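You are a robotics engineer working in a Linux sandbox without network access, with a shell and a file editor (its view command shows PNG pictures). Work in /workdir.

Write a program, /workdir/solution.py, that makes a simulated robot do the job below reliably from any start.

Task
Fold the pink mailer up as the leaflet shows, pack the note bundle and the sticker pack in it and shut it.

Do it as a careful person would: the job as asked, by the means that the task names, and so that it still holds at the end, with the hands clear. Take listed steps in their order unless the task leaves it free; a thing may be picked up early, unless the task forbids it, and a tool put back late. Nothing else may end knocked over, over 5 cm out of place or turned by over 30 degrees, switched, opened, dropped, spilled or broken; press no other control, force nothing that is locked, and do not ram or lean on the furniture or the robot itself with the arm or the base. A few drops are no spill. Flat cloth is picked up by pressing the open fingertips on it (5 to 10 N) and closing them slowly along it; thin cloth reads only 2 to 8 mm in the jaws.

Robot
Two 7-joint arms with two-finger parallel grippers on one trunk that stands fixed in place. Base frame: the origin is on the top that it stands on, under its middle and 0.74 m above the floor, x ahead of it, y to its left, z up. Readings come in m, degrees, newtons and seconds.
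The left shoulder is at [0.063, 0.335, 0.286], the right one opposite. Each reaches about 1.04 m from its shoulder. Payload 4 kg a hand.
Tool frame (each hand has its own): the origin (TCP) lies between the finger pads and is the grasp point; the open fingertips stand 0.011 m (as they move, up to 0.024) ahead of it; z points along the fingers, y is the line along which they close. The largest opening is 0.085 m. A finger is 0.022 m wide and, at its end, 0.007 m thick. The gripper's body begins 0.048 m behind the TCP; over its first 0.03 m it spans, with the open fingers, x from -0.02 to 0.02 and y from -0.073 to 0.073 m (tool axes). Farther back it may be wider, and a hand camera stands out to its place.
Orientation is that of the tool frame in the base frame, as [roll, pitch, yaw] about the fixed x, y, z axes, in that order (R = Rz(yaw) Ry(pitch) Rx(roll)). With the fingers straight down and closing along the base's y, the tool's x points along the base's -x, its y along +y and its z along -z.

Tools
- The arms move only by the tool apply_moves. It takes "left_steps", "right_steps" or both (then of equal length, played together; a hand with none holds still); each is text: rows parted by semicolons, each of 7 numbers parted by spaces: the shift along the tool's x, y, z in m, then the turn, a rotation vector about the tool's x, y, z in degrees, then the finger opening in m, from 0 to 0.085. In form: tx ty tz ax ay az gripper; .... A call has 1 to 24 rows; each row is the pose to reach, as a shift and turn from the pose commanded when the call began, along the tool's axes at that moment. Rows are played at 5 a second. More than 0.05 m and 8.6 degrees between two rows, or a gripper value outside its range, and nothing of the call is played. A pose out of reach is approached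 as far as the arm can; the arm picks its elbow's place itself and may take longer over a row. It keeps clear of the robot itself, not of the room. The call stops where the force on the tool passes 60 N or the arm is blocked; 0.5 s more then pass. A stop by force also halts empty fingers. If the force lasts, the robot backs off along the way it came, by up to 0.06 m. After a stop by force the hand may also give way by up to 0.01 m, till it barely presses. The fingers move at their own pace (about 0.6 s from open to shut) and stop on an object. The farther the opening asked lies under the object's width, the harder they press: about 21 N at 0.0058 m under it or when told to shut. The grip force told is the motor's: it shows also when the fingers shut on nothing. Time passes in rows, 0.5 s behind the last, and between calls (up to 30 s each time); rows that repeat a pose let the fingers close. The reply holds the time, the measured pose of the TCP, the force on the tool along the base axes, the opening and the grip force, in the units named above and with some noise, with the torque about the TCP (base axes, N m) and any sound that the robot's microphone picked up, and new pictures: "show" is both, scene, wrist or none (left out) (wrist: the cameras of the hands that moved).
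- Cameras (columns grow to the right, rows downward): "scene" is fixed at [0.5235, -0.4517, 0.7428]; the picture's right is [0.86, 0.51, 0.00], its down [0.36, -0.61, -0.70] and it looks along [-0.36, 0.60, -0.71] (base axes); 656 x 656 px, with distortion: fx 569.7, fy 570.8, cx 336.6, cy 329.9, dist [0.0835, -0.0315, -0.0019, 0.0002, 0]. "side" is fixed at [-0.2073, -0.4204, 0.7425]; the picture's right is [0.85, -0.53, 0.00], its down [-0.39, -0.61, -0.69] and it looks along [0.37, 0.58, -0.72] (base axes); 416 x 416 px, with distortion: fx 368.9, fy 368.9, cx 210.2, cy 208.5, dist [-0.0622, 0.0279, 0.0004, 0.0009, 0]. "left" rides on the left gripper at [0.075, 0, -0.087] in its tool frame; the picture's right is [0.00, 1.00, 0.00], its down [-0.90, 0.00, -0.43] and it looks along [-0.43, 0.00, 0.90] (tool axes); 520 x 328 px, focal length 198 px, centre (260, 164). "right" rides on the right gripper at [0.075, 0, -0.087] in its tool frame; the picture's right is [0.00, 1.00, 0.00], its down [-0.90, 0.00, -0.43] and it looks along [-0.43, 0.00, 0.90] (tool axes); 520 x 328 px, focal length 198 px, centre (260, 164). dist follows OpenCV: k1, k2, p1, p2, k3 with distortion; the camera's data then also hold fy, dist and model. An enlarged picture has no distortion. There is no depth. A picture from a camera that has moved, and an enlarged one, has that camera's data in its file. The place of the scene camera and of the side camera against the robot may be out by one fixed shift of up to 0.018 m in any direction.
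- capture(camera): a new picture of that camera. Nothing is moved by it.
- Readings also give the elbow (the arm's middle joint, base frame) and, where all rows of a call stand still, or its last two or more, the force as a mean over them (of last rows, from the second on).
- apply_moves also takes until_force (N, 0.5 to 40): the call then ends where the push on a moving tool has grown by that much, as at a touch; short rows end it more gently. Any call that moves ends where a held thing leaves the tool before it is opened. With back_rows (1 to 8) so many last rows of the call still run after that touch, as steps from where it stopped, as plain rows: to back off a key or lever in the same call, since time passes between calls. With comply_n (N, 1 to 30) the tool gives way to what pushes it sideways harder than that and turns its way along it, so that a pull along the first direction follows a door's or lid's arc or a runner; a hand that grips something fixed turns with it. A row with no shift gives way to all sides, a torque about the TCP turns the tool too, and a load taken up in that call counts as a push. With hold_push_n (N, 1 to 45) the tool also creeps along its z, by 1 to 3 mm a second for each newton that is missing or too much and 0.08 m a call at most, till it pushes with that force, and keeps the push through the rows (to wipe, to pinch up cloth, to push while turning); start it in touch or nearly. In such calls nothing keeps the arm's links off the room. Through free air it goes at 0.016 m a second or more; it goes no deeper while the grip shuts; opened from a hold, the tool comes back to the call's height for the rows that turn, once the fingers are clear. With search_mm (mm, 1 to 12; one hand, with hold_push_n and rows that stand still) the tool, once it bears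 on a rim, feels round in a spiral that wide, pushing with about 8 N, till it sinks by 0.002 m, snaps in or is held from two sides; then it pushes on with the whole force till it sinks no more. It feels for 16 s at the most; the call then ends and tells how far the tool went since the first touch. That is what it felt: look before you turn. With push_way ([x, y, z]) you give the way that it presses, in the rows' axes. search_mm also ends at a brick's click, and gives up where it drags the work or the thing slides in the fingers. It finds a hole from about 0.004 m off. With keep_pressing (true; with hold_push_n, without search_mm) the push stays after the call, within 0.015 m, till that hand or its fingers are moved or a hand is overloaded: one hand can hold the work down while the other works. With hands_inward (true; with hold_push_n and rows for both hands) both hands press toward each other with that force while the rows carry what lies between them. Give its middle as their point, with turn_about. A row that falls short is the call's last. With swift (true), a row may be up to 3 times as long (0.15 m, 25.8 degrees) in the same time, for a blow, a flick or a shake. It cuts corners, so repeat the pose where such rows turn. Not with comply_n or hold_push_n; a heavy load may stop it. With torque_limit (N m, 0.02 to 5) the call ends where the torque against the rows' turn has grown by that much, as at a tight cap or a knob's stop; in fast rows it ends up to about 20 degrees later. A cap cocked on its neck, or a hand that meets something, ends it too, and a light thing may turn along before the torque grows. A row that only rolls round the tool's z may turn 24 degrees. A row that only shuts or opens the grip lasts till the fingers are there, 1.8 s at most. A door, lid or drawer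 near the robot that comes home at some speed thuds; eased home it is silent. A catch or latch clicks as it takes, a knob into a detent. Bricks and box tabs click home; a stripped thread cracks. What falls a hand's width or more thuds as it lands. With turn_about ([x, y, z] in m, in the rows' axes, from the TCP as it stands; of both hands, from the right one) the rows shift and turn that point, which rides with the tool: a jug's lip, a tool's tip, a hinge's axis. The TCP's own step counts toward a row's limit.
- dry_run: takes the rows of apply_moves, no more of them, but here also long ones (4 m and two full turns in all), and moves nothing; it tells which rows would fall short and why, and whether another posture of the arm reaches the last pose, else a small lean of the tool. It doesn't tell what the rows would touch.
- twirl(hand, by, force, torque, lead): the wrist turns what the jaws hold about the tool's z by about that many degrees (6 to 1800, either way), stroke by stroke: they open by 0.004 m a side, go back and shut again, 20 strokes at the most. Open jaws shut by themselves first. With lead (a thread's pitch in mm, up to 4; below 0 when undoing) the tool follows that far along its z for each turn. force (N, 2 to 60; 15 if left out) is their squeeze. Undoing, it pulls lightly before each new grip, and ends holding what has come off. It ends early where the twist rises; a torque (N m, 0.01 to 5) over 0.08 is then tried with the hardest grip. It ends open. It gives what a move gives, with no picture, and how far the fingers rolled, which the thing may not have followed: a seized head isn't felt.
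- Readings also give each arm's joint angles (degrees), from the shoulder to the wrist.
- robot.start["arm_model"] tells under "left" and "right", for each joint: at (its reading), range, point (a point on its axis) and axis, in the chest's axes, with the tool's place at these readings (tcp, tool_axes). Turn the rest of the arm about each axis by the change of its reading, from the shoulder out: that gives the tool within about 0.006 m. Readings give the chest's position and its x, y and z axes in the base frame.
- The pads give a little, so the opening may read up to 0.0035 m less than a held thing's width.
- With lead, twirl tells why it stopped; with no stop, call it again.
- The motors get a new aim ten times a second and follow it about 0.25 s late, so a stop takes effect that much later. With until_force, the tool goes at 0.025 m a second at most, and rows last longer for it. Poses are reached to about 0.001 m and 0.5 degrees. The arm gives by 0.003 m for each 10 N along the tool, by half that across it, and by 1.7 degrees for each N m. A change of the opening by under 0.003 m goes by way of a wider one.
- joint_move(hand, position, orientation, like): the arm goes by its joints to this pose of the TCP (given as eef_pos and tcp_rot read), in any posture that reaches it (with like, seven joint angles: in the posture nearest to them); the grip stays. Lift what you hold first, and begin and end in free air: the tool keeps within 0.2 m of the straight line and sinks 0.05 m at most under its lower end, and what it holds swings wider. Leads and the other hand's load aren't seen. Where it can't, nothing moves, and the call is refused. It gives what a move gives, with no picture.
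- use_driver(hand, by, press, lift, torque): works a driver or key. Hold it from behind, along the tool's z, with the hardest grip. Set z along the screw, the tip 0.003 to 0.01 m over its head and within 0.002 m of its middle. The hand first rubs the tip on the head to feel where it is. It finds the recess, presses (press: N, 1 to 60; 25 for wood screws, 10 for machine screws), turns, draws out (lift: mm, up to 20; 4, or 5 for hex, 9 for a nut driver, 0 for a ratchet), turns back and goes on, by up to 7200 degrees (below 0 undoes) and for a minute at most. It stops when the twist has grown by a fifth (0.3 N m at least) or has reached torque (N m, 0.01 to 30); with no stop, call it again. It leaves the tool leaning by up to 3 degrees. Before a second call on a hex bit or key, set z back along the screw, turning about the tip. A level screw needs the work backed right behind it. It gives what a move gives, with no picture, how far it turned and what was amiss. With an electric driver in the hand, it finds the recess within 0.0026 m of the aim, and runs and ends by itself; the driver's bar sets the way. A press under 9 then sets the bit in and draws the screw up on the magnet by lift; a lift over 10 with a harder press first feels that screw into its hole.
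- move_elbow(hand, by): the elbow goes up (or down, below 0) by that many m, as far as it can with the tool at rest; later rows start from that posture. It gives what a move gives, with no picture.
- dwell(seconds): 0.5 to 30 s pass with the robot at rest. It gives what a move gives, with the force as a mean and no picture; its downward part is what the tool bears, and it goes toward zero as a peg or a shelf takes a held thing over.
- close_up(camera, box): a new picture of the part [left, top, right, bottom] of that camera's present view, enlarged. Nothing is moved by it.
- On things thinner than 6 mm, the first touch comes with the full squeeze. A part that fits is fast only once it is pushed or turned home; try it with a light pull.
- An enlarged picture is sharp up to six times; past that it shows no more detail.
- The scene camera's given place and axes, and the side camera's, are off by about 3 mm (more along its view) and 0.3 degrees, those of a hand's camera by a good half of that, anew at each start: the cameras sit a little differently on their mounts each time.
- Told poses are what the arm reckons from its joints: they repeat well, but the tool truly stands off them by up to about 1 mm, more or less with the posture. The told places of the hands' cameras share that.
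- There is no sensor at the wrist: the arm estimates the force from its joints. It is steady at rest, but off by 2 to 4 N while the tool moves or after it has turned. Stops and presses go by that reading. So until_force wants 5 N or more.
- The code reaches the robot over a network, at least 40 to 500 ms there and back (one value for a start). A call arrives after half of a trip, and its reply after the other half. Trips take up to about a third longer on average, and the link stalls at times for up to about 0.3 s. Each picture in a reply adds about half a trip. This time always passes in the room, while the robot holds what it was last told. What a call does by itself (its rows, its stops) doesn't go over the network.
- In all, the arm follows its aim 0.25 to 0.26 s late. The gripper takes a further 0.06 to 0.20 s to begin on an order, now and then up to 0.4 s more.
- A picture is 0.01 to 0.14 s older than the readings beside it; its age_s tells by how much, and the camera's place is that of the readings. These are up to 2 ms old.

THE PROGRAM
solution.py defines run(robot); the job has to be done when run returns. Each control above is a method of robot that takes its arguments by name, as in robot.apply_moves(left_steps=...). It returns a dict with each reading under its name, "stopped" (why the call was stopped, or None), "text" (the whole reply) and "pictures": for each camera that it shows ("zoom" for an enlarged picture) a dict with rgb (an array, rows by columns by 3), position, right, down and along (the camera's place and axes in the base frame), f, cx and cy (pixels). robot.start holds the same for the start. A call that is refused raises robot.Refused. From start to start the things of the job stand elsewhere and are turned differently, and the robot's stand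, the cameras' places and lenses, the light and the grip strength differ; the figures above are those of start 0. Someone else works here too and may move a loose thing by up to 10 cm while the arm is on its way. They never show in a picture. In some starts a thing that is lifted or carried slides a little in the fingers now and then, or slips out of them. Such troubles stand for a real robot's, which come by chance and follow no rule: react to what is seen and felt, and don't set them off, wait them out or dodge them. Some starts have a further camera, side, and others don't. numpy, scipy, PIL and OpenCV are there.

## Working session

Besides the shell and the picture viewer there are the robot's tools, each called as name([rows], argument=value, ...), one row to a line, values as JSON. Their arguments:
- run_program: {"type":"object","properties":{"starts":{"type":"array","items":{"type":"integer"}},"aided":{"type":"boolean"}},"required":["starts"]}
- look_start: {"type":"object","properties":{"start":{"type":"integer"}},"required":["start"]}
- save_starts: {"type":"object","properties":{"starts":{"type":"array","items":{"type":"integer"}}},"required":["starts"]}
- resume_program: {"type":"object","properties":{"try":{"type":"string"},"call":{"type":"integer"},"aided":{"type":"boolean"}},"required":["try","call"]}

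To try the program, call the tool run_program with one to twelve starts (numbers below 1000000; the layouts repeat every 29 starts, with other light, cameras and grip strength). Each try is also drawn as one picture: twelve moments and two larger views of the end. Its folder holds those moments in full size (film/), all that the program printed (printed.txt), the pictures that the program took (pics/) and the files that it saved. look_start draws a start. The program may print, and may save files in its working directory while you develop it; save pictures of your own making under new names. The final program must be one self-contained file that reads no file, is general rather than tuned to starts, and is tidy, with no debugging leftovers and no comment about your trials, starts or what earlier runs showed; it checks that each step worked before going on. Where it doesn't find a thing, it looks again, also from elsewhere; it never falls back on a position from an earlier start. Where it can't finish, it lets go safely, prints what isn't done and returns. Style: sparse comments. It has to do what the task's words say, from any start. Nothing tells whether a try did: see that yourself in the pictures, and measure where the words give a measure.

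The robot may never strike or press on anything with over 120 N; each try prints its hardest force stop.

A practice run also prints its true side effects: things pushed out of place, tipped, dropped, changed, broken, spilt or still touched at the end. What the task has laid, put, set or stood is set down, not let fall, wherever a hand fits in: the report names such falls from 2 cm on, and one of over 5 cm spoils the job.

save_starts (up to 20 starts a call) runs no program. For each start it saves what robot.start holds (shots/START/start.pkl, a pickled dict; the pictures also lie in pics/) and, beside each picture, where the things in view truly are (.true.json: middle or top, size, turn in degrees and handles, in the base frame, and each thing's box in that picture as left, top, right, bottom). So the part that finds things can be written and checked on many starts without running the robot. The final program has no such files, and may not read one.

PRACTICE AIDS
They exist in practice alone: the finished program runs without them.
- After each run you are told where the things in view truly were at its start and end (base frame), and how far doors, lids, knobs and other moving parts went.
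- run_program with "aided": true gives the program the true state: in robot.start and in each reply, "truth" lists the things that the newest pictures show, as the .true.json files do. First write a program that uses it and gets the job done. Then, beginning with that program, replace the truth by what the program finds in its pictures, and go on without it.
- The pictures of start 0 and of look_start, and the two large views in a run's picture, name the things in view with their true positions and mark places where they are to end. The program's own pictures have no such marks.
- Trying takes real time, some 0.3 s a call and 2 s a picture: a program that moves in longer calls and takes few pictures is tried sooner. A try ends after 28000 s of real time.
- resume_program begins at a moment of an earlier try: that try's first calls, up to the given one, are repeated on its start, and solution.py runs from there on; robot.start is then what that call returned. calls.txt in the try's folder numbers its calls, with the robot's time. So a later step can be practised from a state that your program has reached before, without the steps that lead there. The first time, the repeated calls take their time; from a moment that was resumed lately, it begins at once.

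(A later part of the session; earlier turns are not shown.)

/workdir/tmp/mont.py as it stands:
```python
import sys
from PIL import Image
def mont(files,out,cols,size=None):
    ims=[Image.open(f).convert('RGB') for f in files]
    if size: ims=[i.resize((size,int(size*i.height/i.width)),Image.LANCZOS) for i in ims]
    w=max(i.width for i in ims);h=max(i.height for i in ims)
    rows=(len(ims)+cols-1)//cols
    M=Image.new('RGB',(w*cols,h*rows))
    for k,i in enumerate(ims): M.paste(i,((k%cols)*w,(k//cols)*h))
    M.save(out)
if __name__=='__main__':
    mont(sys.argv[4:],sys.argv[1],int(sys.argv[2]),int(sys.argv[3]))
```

View /workdir/tmp/m.png

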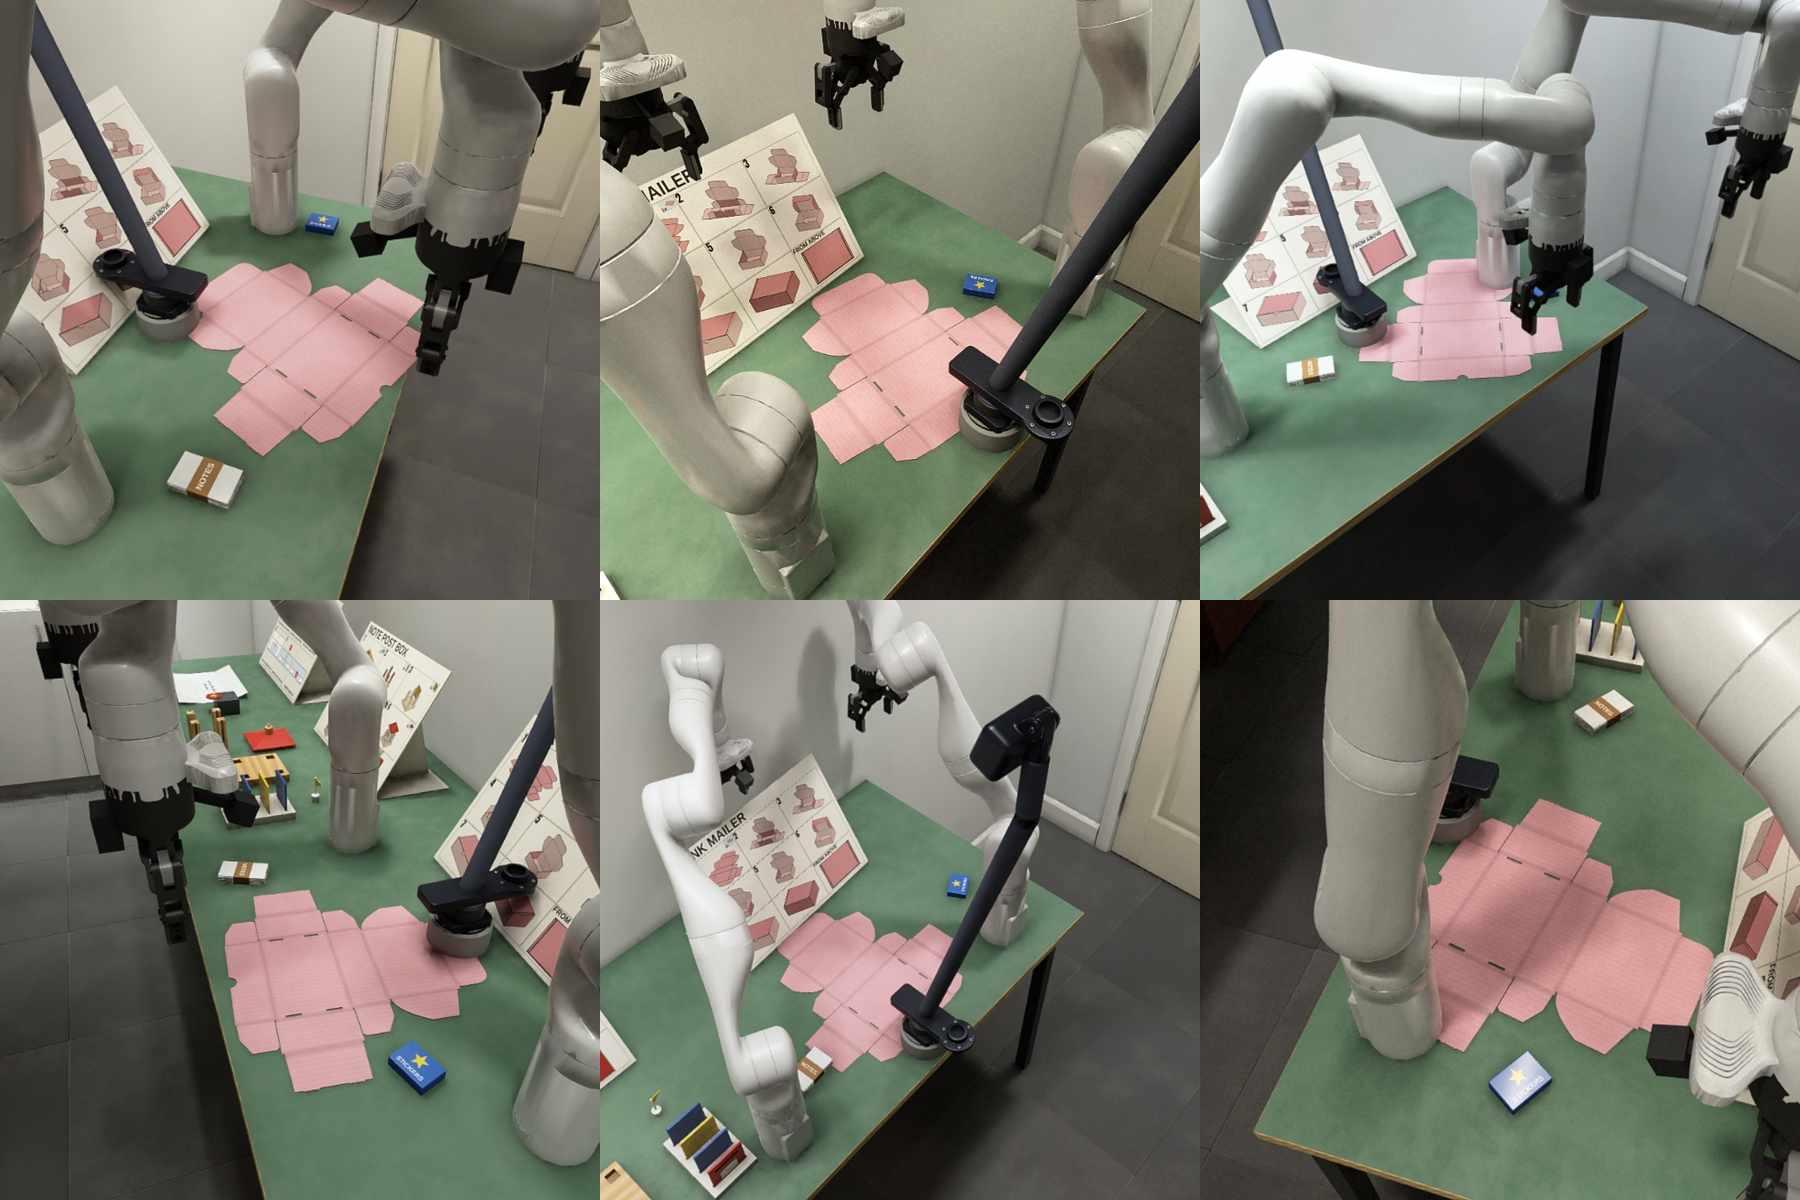

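```bash
cd /workdir; cat > solution.py <<'E'
import numpy as np, pickle
from scipy.spatial.transform import Rotation as Rot
from PIL import Image
def rpy(R): return list(Rot.from_matrix(R).as_euler('xyz',degrees=True))
CAM=np.array([0.075,0,-0.087])
CR=np.array([[0,1,0],[-0.902,0,-0.431],[-0.431,0,0.902]]).T
def campose(pos,along,right):
    along=np.array(along,float);along/=np.linalg.norm(along);right=np.array(right,float)
    down=np.cross(along,right)
    R=np.array([right,down,along]).T@CR.T
    return np.array(pos)-R@CAM,R
def run(robot):
    print(dir(robot)); print(robot.start.keys())
    p,R=campose([0.26,0.08,0.25],[1,0,-0.45],[0,-1,0])
    for k in range(2):
        try:
            r=robot.joint_move(hand='left',position=list(p),orientation=rpy(R)); print(r['text']);break
        except robot.Refused as e:
            print(e); p,R=campose([0.26,0.08,0.25],[1,0,-0.45],[0,1,0])
    r=robot.capture(camera='left')
    for b in ([100,40,420,290],[100,40,260,170],[180,40,340,170],[260,40,420,170],[100,110,260,230],[260,110,420,230],[100,160,260,290],[260,160,420,290]):
        r=robot.close_up(camera='left',box=b)
    print(r['text'],{k:(v if k!='rgb' else v.shape) for k,v in r['pictures']['zoom'].items()})
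    p,R=campose([0.2,0.0,0.3],[0,0,-1],[0,1,0])
    r=robot.joint_move(hand='left',position=list(p),orientation=rpy(R)); print(r['text'])
    r=robot.capture(camera='left')
    print(r['truth'])
    for b in ([100,0,420,328],[100,0,270,170],[250,0,420,170],[100,140,270,310],[250,140,420,310]):
        r=robot.close_up(camera='left',box=b)
E
```

```text
(no output)
```

run_program(starts=[8], aided=true)

```text
start 8: the program ran to its end; ended at 18 s after 17 calls; force stops 0; side effects: none; picture: runs/003_start8/film.png
truly, at the start (base frame, m): pink mailer middle [0.133, -0.003, 0.001], turned -99.0 degrees; note bundle middle [0.285, 0.257, 0.009], turned -114.0 degrees; pink mailer inside top [0.137, -0.003, 0.002], turned -99.0 degrees; sticker pack middle [0.201, -0.226, 0.009], turned 29.0 degrees; leaflet middle [0.507, 0.084, 0.133], turned -84.0 degrees; pink mailer tuck flap middle [0.378, -0.041, 0.001], turned to -0.0 degrees (shut 90.0, open 0.0); pink mailer right lid wing middle [0.285, -0.127, 0.001], turned to 0.0 degrees (shut 90.0, open 0.0); pink mailer lid middle [0.299, -0.029, 0.001], turned to -0.0 degrees (shut 90.0, open 0.0); pink mailer left lid wing middle [0.316, 0.069, 0.001], turned to 0.0 degrees (shut 90.0, open 0.0); pink mailer right back ear middle [0.198, -0.122, 0.001], turned to 0.0 degrees (shut 90.0, open 0.0); pink mailer back wall middle [0.216, -0.016, 0.001], turned to -0.0 degrees (shut 90.0, open 0.0); pink mailer left back ear middle [0.231, 0.091, 0.001], turned to 0.0 degrees (shut 90.0, open 0.0); pink mailer left inner wall middle [0.16, 0.171, 0.001], turned to 0.0 degrees (shut 90.0, open 0.0); pink mailer left wall top middle [0.155, 0.141, 0.001], turned to 0.0 degrees (shut 90.0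, open 0.0); pink mailer left outer wall middle [0.151, 0.111, 0.001], turned to -0.0 degrees (shut 90.0, open 0.0); pink mailer right outer wall middle [0.115, -0.116, 0.001], turned to -0.0 degrees (shut 90.0, open 0.0)
truly, at the end (base frame, m): pink mailer middle [0.133, -0.003, 0.001], turned -99.0 degrees; note bundle middle [0.285, 0.257, 0.009], turned -114.0 degrees; pink mailer inside top [0.137, -0.003, 0.002], turned -99.0 degrees; sticker pack middle [0.201, -0.226, 0.009], turned 29.0 degrees; pink mailer back wall middle [0.216, -0.016, 0.001], turned to -0.0 degrees (shut 90.0, open 0.0); pink mailer lid middle [0.299, -0.029, 0.001], turned to -0.0 degrees (shut 90.0, open 0.0); pink mailer left back ear middle [0.231, 0.091, 0.001], turned to 0.0 degrees (shut 90.0, open 0.0); pink mailer left lid wing middle [0.316, 0.069, 0.001], turned to 0.0 degrees (shut 90.0, open 0.0); pink mailer right back ear middle [0.198, -0.122, 0.001], turned to 0.0 degrees (shut 90.0, open 0.0); pink mailer left outer wall middle [0.151, 0.111, 0.001], turned to -0.0 degrees (shut 90.0, open 0.0); pink mailer right lid wing middle [0.285, -0.127, 0.001], turned to 0.0 degrees (shut 90.0, open 0.0); pink mailer tuck flap middle [0.378, -0.041, 0.001], turned to -0.0 degrees (shut 90.0, open 0.0); pink mailer left wall top middle [0.155, 0.141, 0.001], turned to 0.0 degrees (shut 90.0, open 0.0); pink mailer right outer wall middle [0.115, -0.116, 0.001], turned to -0.0 degrees (shut 90.0, open 0.0); pink mailer front wall middle [0.05, 0.01, 0.001], turned to 0.0 degrees (shut 90.0, open 0.0); pink mailer left inner wall middle [0.16, 0.171, 0.001], turned to 0.0 degrees (shut 90.0, open 0.0)
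truly, parts that move: pink mailer tuck flap turns from 90 (shut) to 0 (open) degrees: -0 at the start, -0 to -0 on the way, -0 at the end; pink mailer right lid wing turns from 90 (shut) to 0 (open) degrees: 0 at the start, 0 to 0 on the way, 0 at the end; pink mailer lid turns from 90 (shut) to 0 (open) degrees: -0 at the start, -0 to -0 on the way, -0 at the end; pink mailer left lid wing turns from 90 (shut) to 0 (open) degrees: 0 at the start, 0 to 0 on the way, 0 at the end; pink mailer right back ear turns from 90 (shut) to 0 (open) degrees: 0 at the start, 0 to 0 on the way, 0 at the end; pink mailer back wall turns from 90 (shut) to 0 (open) degrees: -0 at the start, -0 to -0 on the way, -0 at the end; pink mailer left back ear turns from 90 (shut) to 0 (open) degrees: 0 at the start, 0 to 0 on the way, 0 at the end; pink mailer left inner wall turns from 90 (shut) to 0 (open) degrees: 0 at the start, 0 to 0 on the way, 0 at the end
t_top_z': [0.0, 0.017]}, {'name': 'pink mailer back wall', 'centre': [0.216, -0.016, 0.001], 'moves': 'turns', 'axis': [-0.16, -0.99, 0.0], 'pivot': [0.188, -0.011, 0.001], 'now': -0.0, 'shut_open': [90.0, 0.0]}, {'name': 'pink mailer lid', 'centre': [0.299, -0.029, 0.001], 'moves': 'turns', 'axis': [-0.16, -0.99, 0.0], 'pivot': [0.244, -0.02, 0.001], 'now': -0.0, 'shut_open': [90.0, 0.0]}, {'name': 'pink mailer left back ear', 'centre': [0.231, 0.091, 0.001], 'handles': [[0.231, 0.111, 0.001]], 'moves': 'turns', 'axis': [0.99, -0.16, 0.0], 'pivot': [0.23, 0.067, 0.001], 'now': 0.0, 'shut_open': [90.0, 0.0]}, {'name': 'pink mailer left lid wing', 'centre': [0.316, 0.069, 0.001], 'handles': [[0.33, 0.086, 0.001]], 'moves': 'turns', 'axis': [0.99, -0.16, 0.0], 'pivot': [0.31, 0.048, 0.001], 'now': 0.0, 'shut_open': [90.0, 0.0]}, {'name':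 'pink mailer right back ear', 'centre': [0.198, -0.122, 0.001], 'handles': [[0.191, -0.141, 0.001]], 'moves': 'turns', 'axis': [-0.99, 0.16, 0.0], 'pivot': [0.204, -0.098, 0.001], 'now': 0.0, 'shut_open': [90.0, 0.0]}, {'name': 'pink mailer left outer wall', 'centre': [0.151, 0.111, 0.001], 'moves': 'turns', 'axis': [0.99, -0.16, 0.0], 'pivot': [0.146, 0.082, 0.001], 'now': -0.0, 'shut_open': [90.0, 0.0]}, {'name': 'pink mailer right lid wing', 'centre': [0.285, -0.127, 0.001], 'handles': [[0.293, -0.148, 0.001]], 'moves': 'turns', 'axis': [-0.99, 0.16, 0.0], 'pivot': [0.286, -0.105, 0.001], 'now': 0.0, 'shut_open': [90.0, 0.0]}, {'name': 'pink mailer tuck flap', 'centre': [0.378, -0.041, 0.001], 'handles': [[0.395, -0.044, 0.001]], 'moves': 'turns', 'axis': [-0.16, -0.99, 0.0], 'pivot': [0.353, -0.037, 0.001], 'now': -0.0, 'shut_open': [90.0, 0.0]}, {'name': 'pink mailer left wall top', 'centre': [0.155, 0.141, 0.001], 'moves': 'turns', 'axis': [0.99, -0.16, 0.0], 'pivot': [0.155, 0.138, 0.001], 'now': 0.0, 'shut_open': [90.0, 0.0]}, {'name': 'pink mailer right outer wall', 'centre': [0.115, -0.116, 0.001], 'moves': 'turns', 'axis': [-0.99, 0.16, 0.0], 'pivot': [0.119, -0.087, 0.001], 'now': -0.0, 'shut_open': [90.0, 0.0]}, {'name': 'pink mailer front wall', 'centre': [0.05, 0.01, 0.001], 'moves': 'turns', 'axis': [0.16, 0.99, 0.0], 'pivot': [0.077, 0.006, 0.001], 'now': 0.0, 'shut_open': [90.0, 0.0]}, {'name': 'pink mailer left inner wall', 'centre': [0.16, 0.171, 0.001], 'handles': [[0.163, 0.191, 0.001]], 'moves': 'turns', 'axis': [0.99, -0.16, 0.0], 'pivot': [0.156, 0.143, 0.001], 'now': 0.0, 'shut_open': [90.0, 0.0]}]
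```

```bash
cd /workdir/runs/003_start8; ls . pics film; cat calls.txt; head -c 4000 printed.txt
```

```text
.:
calls.txt
film
film.png
pics
printed.txt
solution.py

film:
00_0s.png
01_0s.png
02_6s.png
03_6s.png
04_6s.png
05_6s.png
06_15s.png
07_15s.png
08_15s.png
09_15s.png
10_18s.png
11_18s.png

pics:
000_left.json
000_left.png
000_right.json
000_right.png
000_scene.json
000_scene.png
000_side.json
000_side.png
003_left.json
003_left.png
004_zoom.json
004_zoom.png
005_zoom.json
005_zoom.png
006_zoom.json
006_zoom.png
007_zoom.json
007_zoom.png
008_zoom.json
008_zoom.png
009_zoom.json
009_zoom.png
010_zoom.json
010_zoom.png
011_zoom.json
011_zoom.png
014_left.json
014_left.png
015_zoom.json
015_zoom.png
016_zoom.json
016_zoom.png
017_zoom.json
017_zoom.png
018_zoom.json
018_zoom.png
019_zoom.json
019_zoom.png
1 5.7 s joint_move
2 6.0 s capture
3 6.4 s close_up
4 6.8 s close_up
5 7.2 s close_up
6 7.6 s close_up
7 8.0 s close_up
8 8.3 s close_up
9 8.8 s close_up
10 9.2 s close_up
11 15.1 s joint_move
12 15.3 s capture
13 15.7 s close_up
14 16.1 s close_up
15 16.6 s close_up
16 17.0 s close_up
17 17.4 s close_up
['Refused', '__class__', '__delattr__', '__dict__', '__dir__', '__doc__', '__eq__', '__firstlineno__', '__format__', '__ge__', '__getattr__', '__getattribute__', '__getstate__', '__gt__', '__hash__', '__init__', '__init_subclass__', '__le__', '__lt__', '__module__', '__ne__', '__new__', '__reduce__', '__reduce_ex__', '__repr__', '__setattr__', '__sizeof__', '__static_attributes__', '__str__', '__subclasshook__', '__weakref__', '_answer', '_n', 'start']
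dict_keys(['stopped', 'text', 'time_s', 'left_eef_pos', 'left_tcp_rot', 'left_wrist_force', 'left_moment', 'left_width', 'left_finger_force', 'left_joint angles', 'left_elbow', 'right_eef_pos', 'right_tcp_rot', 'right_wrist_force', 'right_moment', 'right_width', 'right_finger_force', 'right_joint angles', 'right_elbow', 'chest position', 'chest axes', 'truth', 'pictures', 'arm_model'])
time_s: 5.7
left_eef_pos: [0.3488, 0.0803, 0.1771]
left_tcp_rot: [-3.0, -88.5, -176.9]
left_wrist_force: [1.1, -7.8, 2.7]
left_moment: [0.21, 0.92, 1.4]
left_width: 0.0851
left_finger_force: 0.1
left_joint angles: [82.3, 68.6, -14.8, 138.4, 85.1, 104.7, 153.4]
left_elbow: [0.1181, -0.0571, 0.4411]
right_eef_pos: [0.4359, -0.1456, 0.3054]
right_tcp_rot: [179.9, 0.1, -179.9]
right_wrist_force: [0.6, -0.4, -0.8]
right_moment: [-0.05, 0.27, -0.1]
right_width: 0.0851
right_finger_force: 0.0
right_joint angles: [-1.5, 19.8, -38.6, 87.4, 12.5, 77.2, 141.9]
right_elbow: [0.1981, -0.34, 0.6829]
chest position: [0.0001, -0.0001, 0.2858]
chest axes: [[1.0, 0.0, 0.0], [0.0, 1.0, 0.0], [0.0, 0.0, 1.0]]
2.52 times; it has an f, cx and cy of its own {'position': array([0.2584, 0.08  , 0.2494]), 'right': array([ 0.0025, -1.    , -0.0016]), 'down': array([-4.072e-01,  4.000e-04, -9.133e-01]), 'along': array([ 0.9133,  0.003 , -0.4072]), 'f': 499.2, 'cx': 58.2, 'cy': 10.1, 'age_s': 0.04, 'rgb': (328, 520, 3)}
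time_s: 15.1
left_eef_pos: [0.2302, 0.0, 0.1893]
left_tcp_rot: [-179.9, -25.6, 179.9]
left_wrist_force: [2.6, -1.0, -2.2]
left_moment: [0.01, 0.18, -0.18]
left_width: 0.0851
left_finger_force: 0.1
left_joint angles: [32.9, 29.9, -21.0, 98.5, -10.5, 69.5, 132.4]
left_elbow: [0.2369, 0.2221, 0.6519]
right_eef_pos: [0.4359, -0.1456, 0.3054]
right_tcp_rot: [179.9, 0.1, -179.9]
right_wrist_force: [1.0, 0.7, -0.5]
right_moment: [-0.13, 0.26, 0.05]
right_width: 0.0851
right_finger_force: 0.0
right_joint angles: [-1.5, 19.8, -38.6, 87.3, 12.5, 77.2, 141.9]
right_elbow: [0.1981, -0.34, 0.6829]
chest position: [0.0001, -0.0001, 0.2858]
chest axes: [[1.0, 0.0, 0.0], [0.0, 1.0, 0.0], [0.0, 0.0, 1.0]]
[{'name': 'pink mailer', 'centre': [0.133, -0.003, 0.001], 'size': [0.171, 0.112, 0.002], 'yaw': -99.0, 'tilt': 0, 'foot_top_z': [0.0, 0.002]}, {'name': 'note bundle', 'centre': [0.285, 0.257, 0.009], 'size': [0.086, 0.049, 0.017], 'yaw': -114.0, 'tilt': 0, 'foot_top_z': [0.0, 0.017]}, {'name': 'pink mailer inside', 'top': [0.137, -0.003, 0.002], 'size': [0.132, 0.086], 'yaw': -99.0}, {'name': 'sticker pack', 'centre': [0.201, -0.226, 0.009], 'size': [0.06, 0.044, 0.017], 'yaw': 29.0, 'tilt': 0, 'foot_top_z': [0.0, 0.017]}, {'name': 'pink mailer back wall', 'centre': [0.216, -0.016, 0.001], 'moves': 'turns', 'axis': [-0.16, -0.99, 0.0], 'pivot': [0.188, -0.011, 0.001], 'now': -0.0, 'shut_open': [90.0, 0.0]}, {'name': 'pink mailer lid', 'centre': [0.299, -0.029, 0.001], 'moves': 'turns', 'axis': [-0.16, -0.99, 0.0], 'pivot': [0.244, -0.02, 0.001], 'now': -0.0, 'shut_open': [90.0, 0.0]}, {'name': 'pink mailer left back ear', 'centre': [0.231, 0.091, 0.001], 'handles': [[0.231, 0.111, 0.001]], 'moves': 'turns', 'axis': [0.99, -0.16, 0.0], 'pivot': [0.23, 0.067, 0.001], 'now': 0.0, 'shut_open':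 [90.0, 0.0]}, {'name': 'pink mailer left lid wing', 'centre': [0.316, 0.069, 0.001], 'handles': [[0.33, 0.086, 0.001]], 'moves': 'turns', 'axis': [0.99, -0.16, 0.0], 'pivot': [0.31, 0.048, 0.001], 'now': 0.0, 'shut_open': [90.0, 0.0]}, {'name': 'pink mailer right back ear', 'centre': [0.198, -0.122, 0.001], 'handles': [[0.191, -0.141, 0.00
```

```bash
cd /workdir; python3 tmp/mont.py tmp/m.png 3 600 runs/003_start8/pics/{003_left,004_zoom,005_zoom,006_zoom,007_zoom,008_zoom,009_zoom,010_zoom,011_zoom,014_left,015_zoom,016_zoom,017_zoom,018_zoom,019_zoom}.png
```

```text
(no output)
```

View /workdir/tmp/m.png

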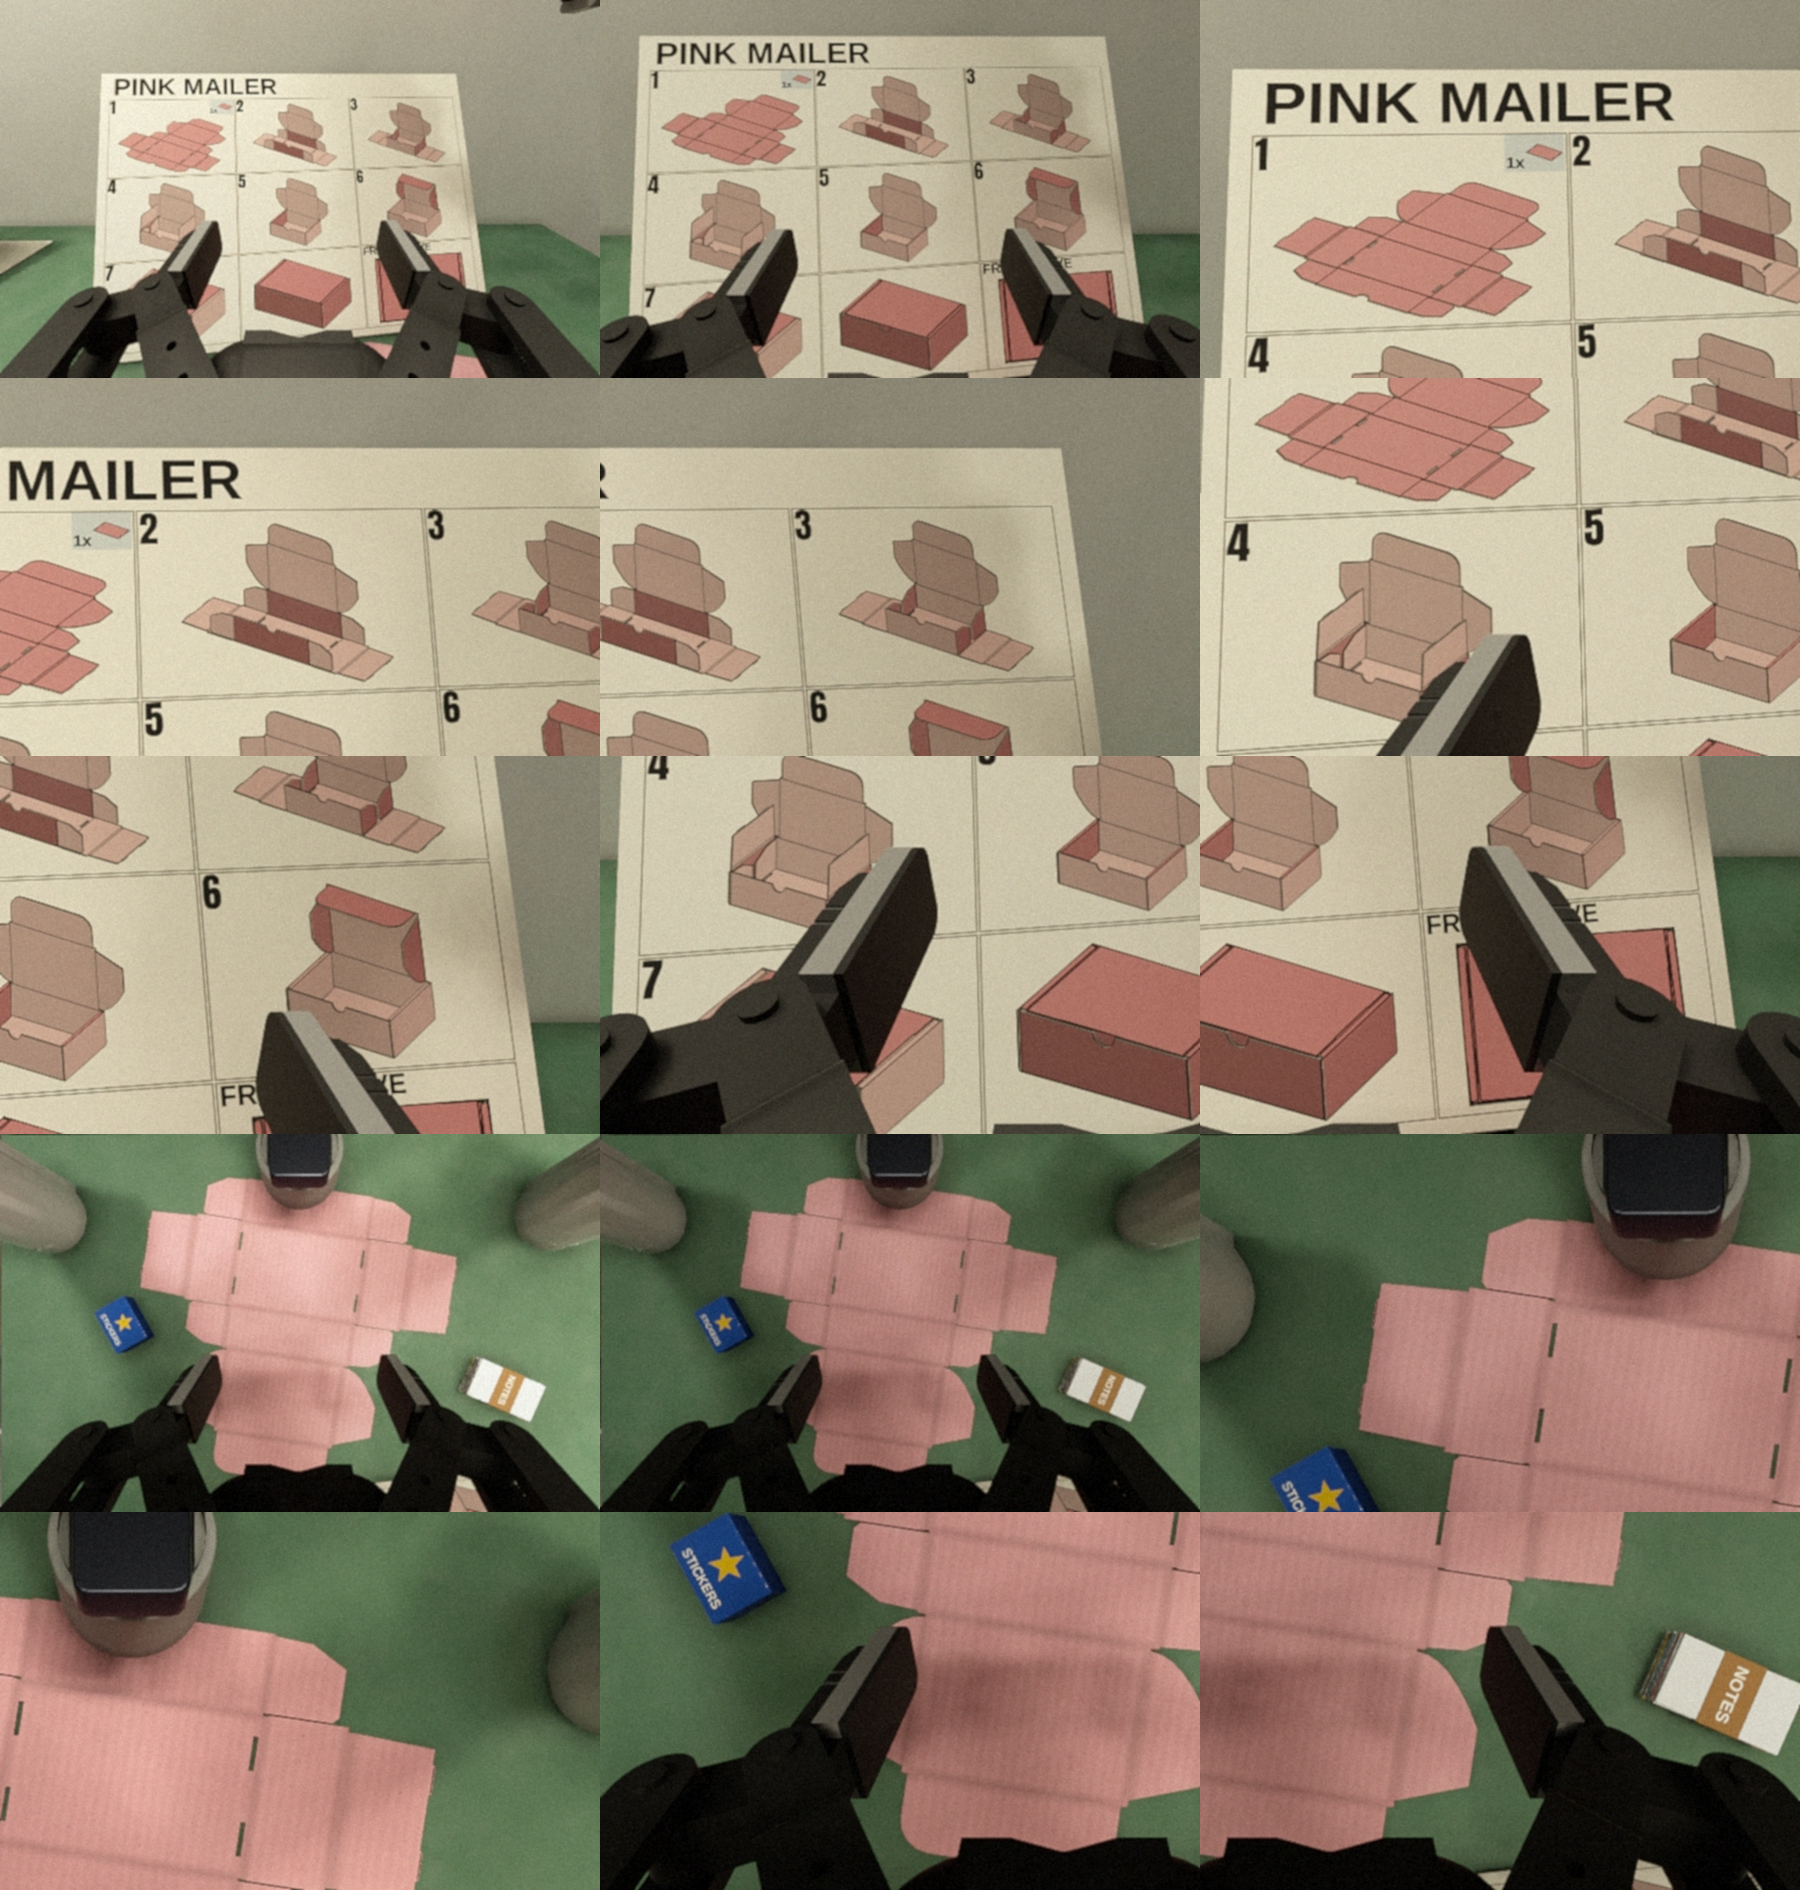

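```bash
cd /workdir
cat > tmp/rect.py <<'E'
import json,numpy as np,cv2
def load(p):
    c=json.load(open(p+'.json')); c['rgb']=cv2.imread(p+'.png')[:,:,::-1].copy()
    for k in ('position','right','down','along'): c[k]=np.array(c[k])
    return c
def proj(c,P):
    d=P-c['position']; z=d@c['along']; x=d@c['right']/z; y=d@c['down']/z
    if 'dist' in c:
        k1,k2,p1,p2,k3=c['dist']; r=x*x+y*y; s=1+k1*r+k2*r*r+k3*r**3
        x,y=x*s+2*p1*x*y+p2*(r+2*x*x),y*s+p1*(r+2*y*y)+2*p2*x*y
    return np.stack([c['f']*x+c['cx'],c.get('fy',c['f'])*y+c['cy']],-1)
E
python3 - <<'E'
import sys; sys.path.insert(0,'/workdir/tmp')
from rect import *
a=np.radians(-99.0);R=np.array([[np.cos(a),-np.sin(a),0],[np.sin(a),np.cos(a),0],[0,0,1]]);c0=np.array([0.133,-0.003,0.0016])
s=4
xs=np.arange(-220*s,220*s)/s/1000; ys=np.arange(290*s,-130*s,-1)/s/1000
X,Y=np.meshgrid(xs,ys);P=np.stack([X,Y,0*X],-1)@R.T+c0
out=np.zeros(X.shape+(3,),np.uint8)
for n in ('015','018','019','016','017'):
    c=load(f'/workdir/runs/003_start8/pics/{n}_zoom'); uv=proj(c,P).astype(np.float32)-0.5
    im=cv2.remap(c['rgb'],uv[...,0],uv[...,1],cv2.INTER_CUBIC); m=(uv[...,0]>0)&(uv[...,0]<519)&(uv[...,1]>0)&(uv[...,1]<327)
    out[m]=im[m]
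for v in range(-220,221,20):
    cv2.line(out,((v+220)*s,0),((v+220)*s,15),(255,255,0)); cv2.putText(out,str(v),((v+220)*s,28),0,0.4,(255,255,0))
    for w in range(-120,291,20): cv2.circle(out,((v+220)*s,(290-w)*s),1,(0,0,255),-1)
for v in range(-120,291,20): cv2.putText(out,str(v),(0,(290-v)*s),0,0.4,(255,255,0))
cv2.imwrite('/workdir/tmp/m.png',out[:,:,::-1])
E
```

```text
(no output)
```

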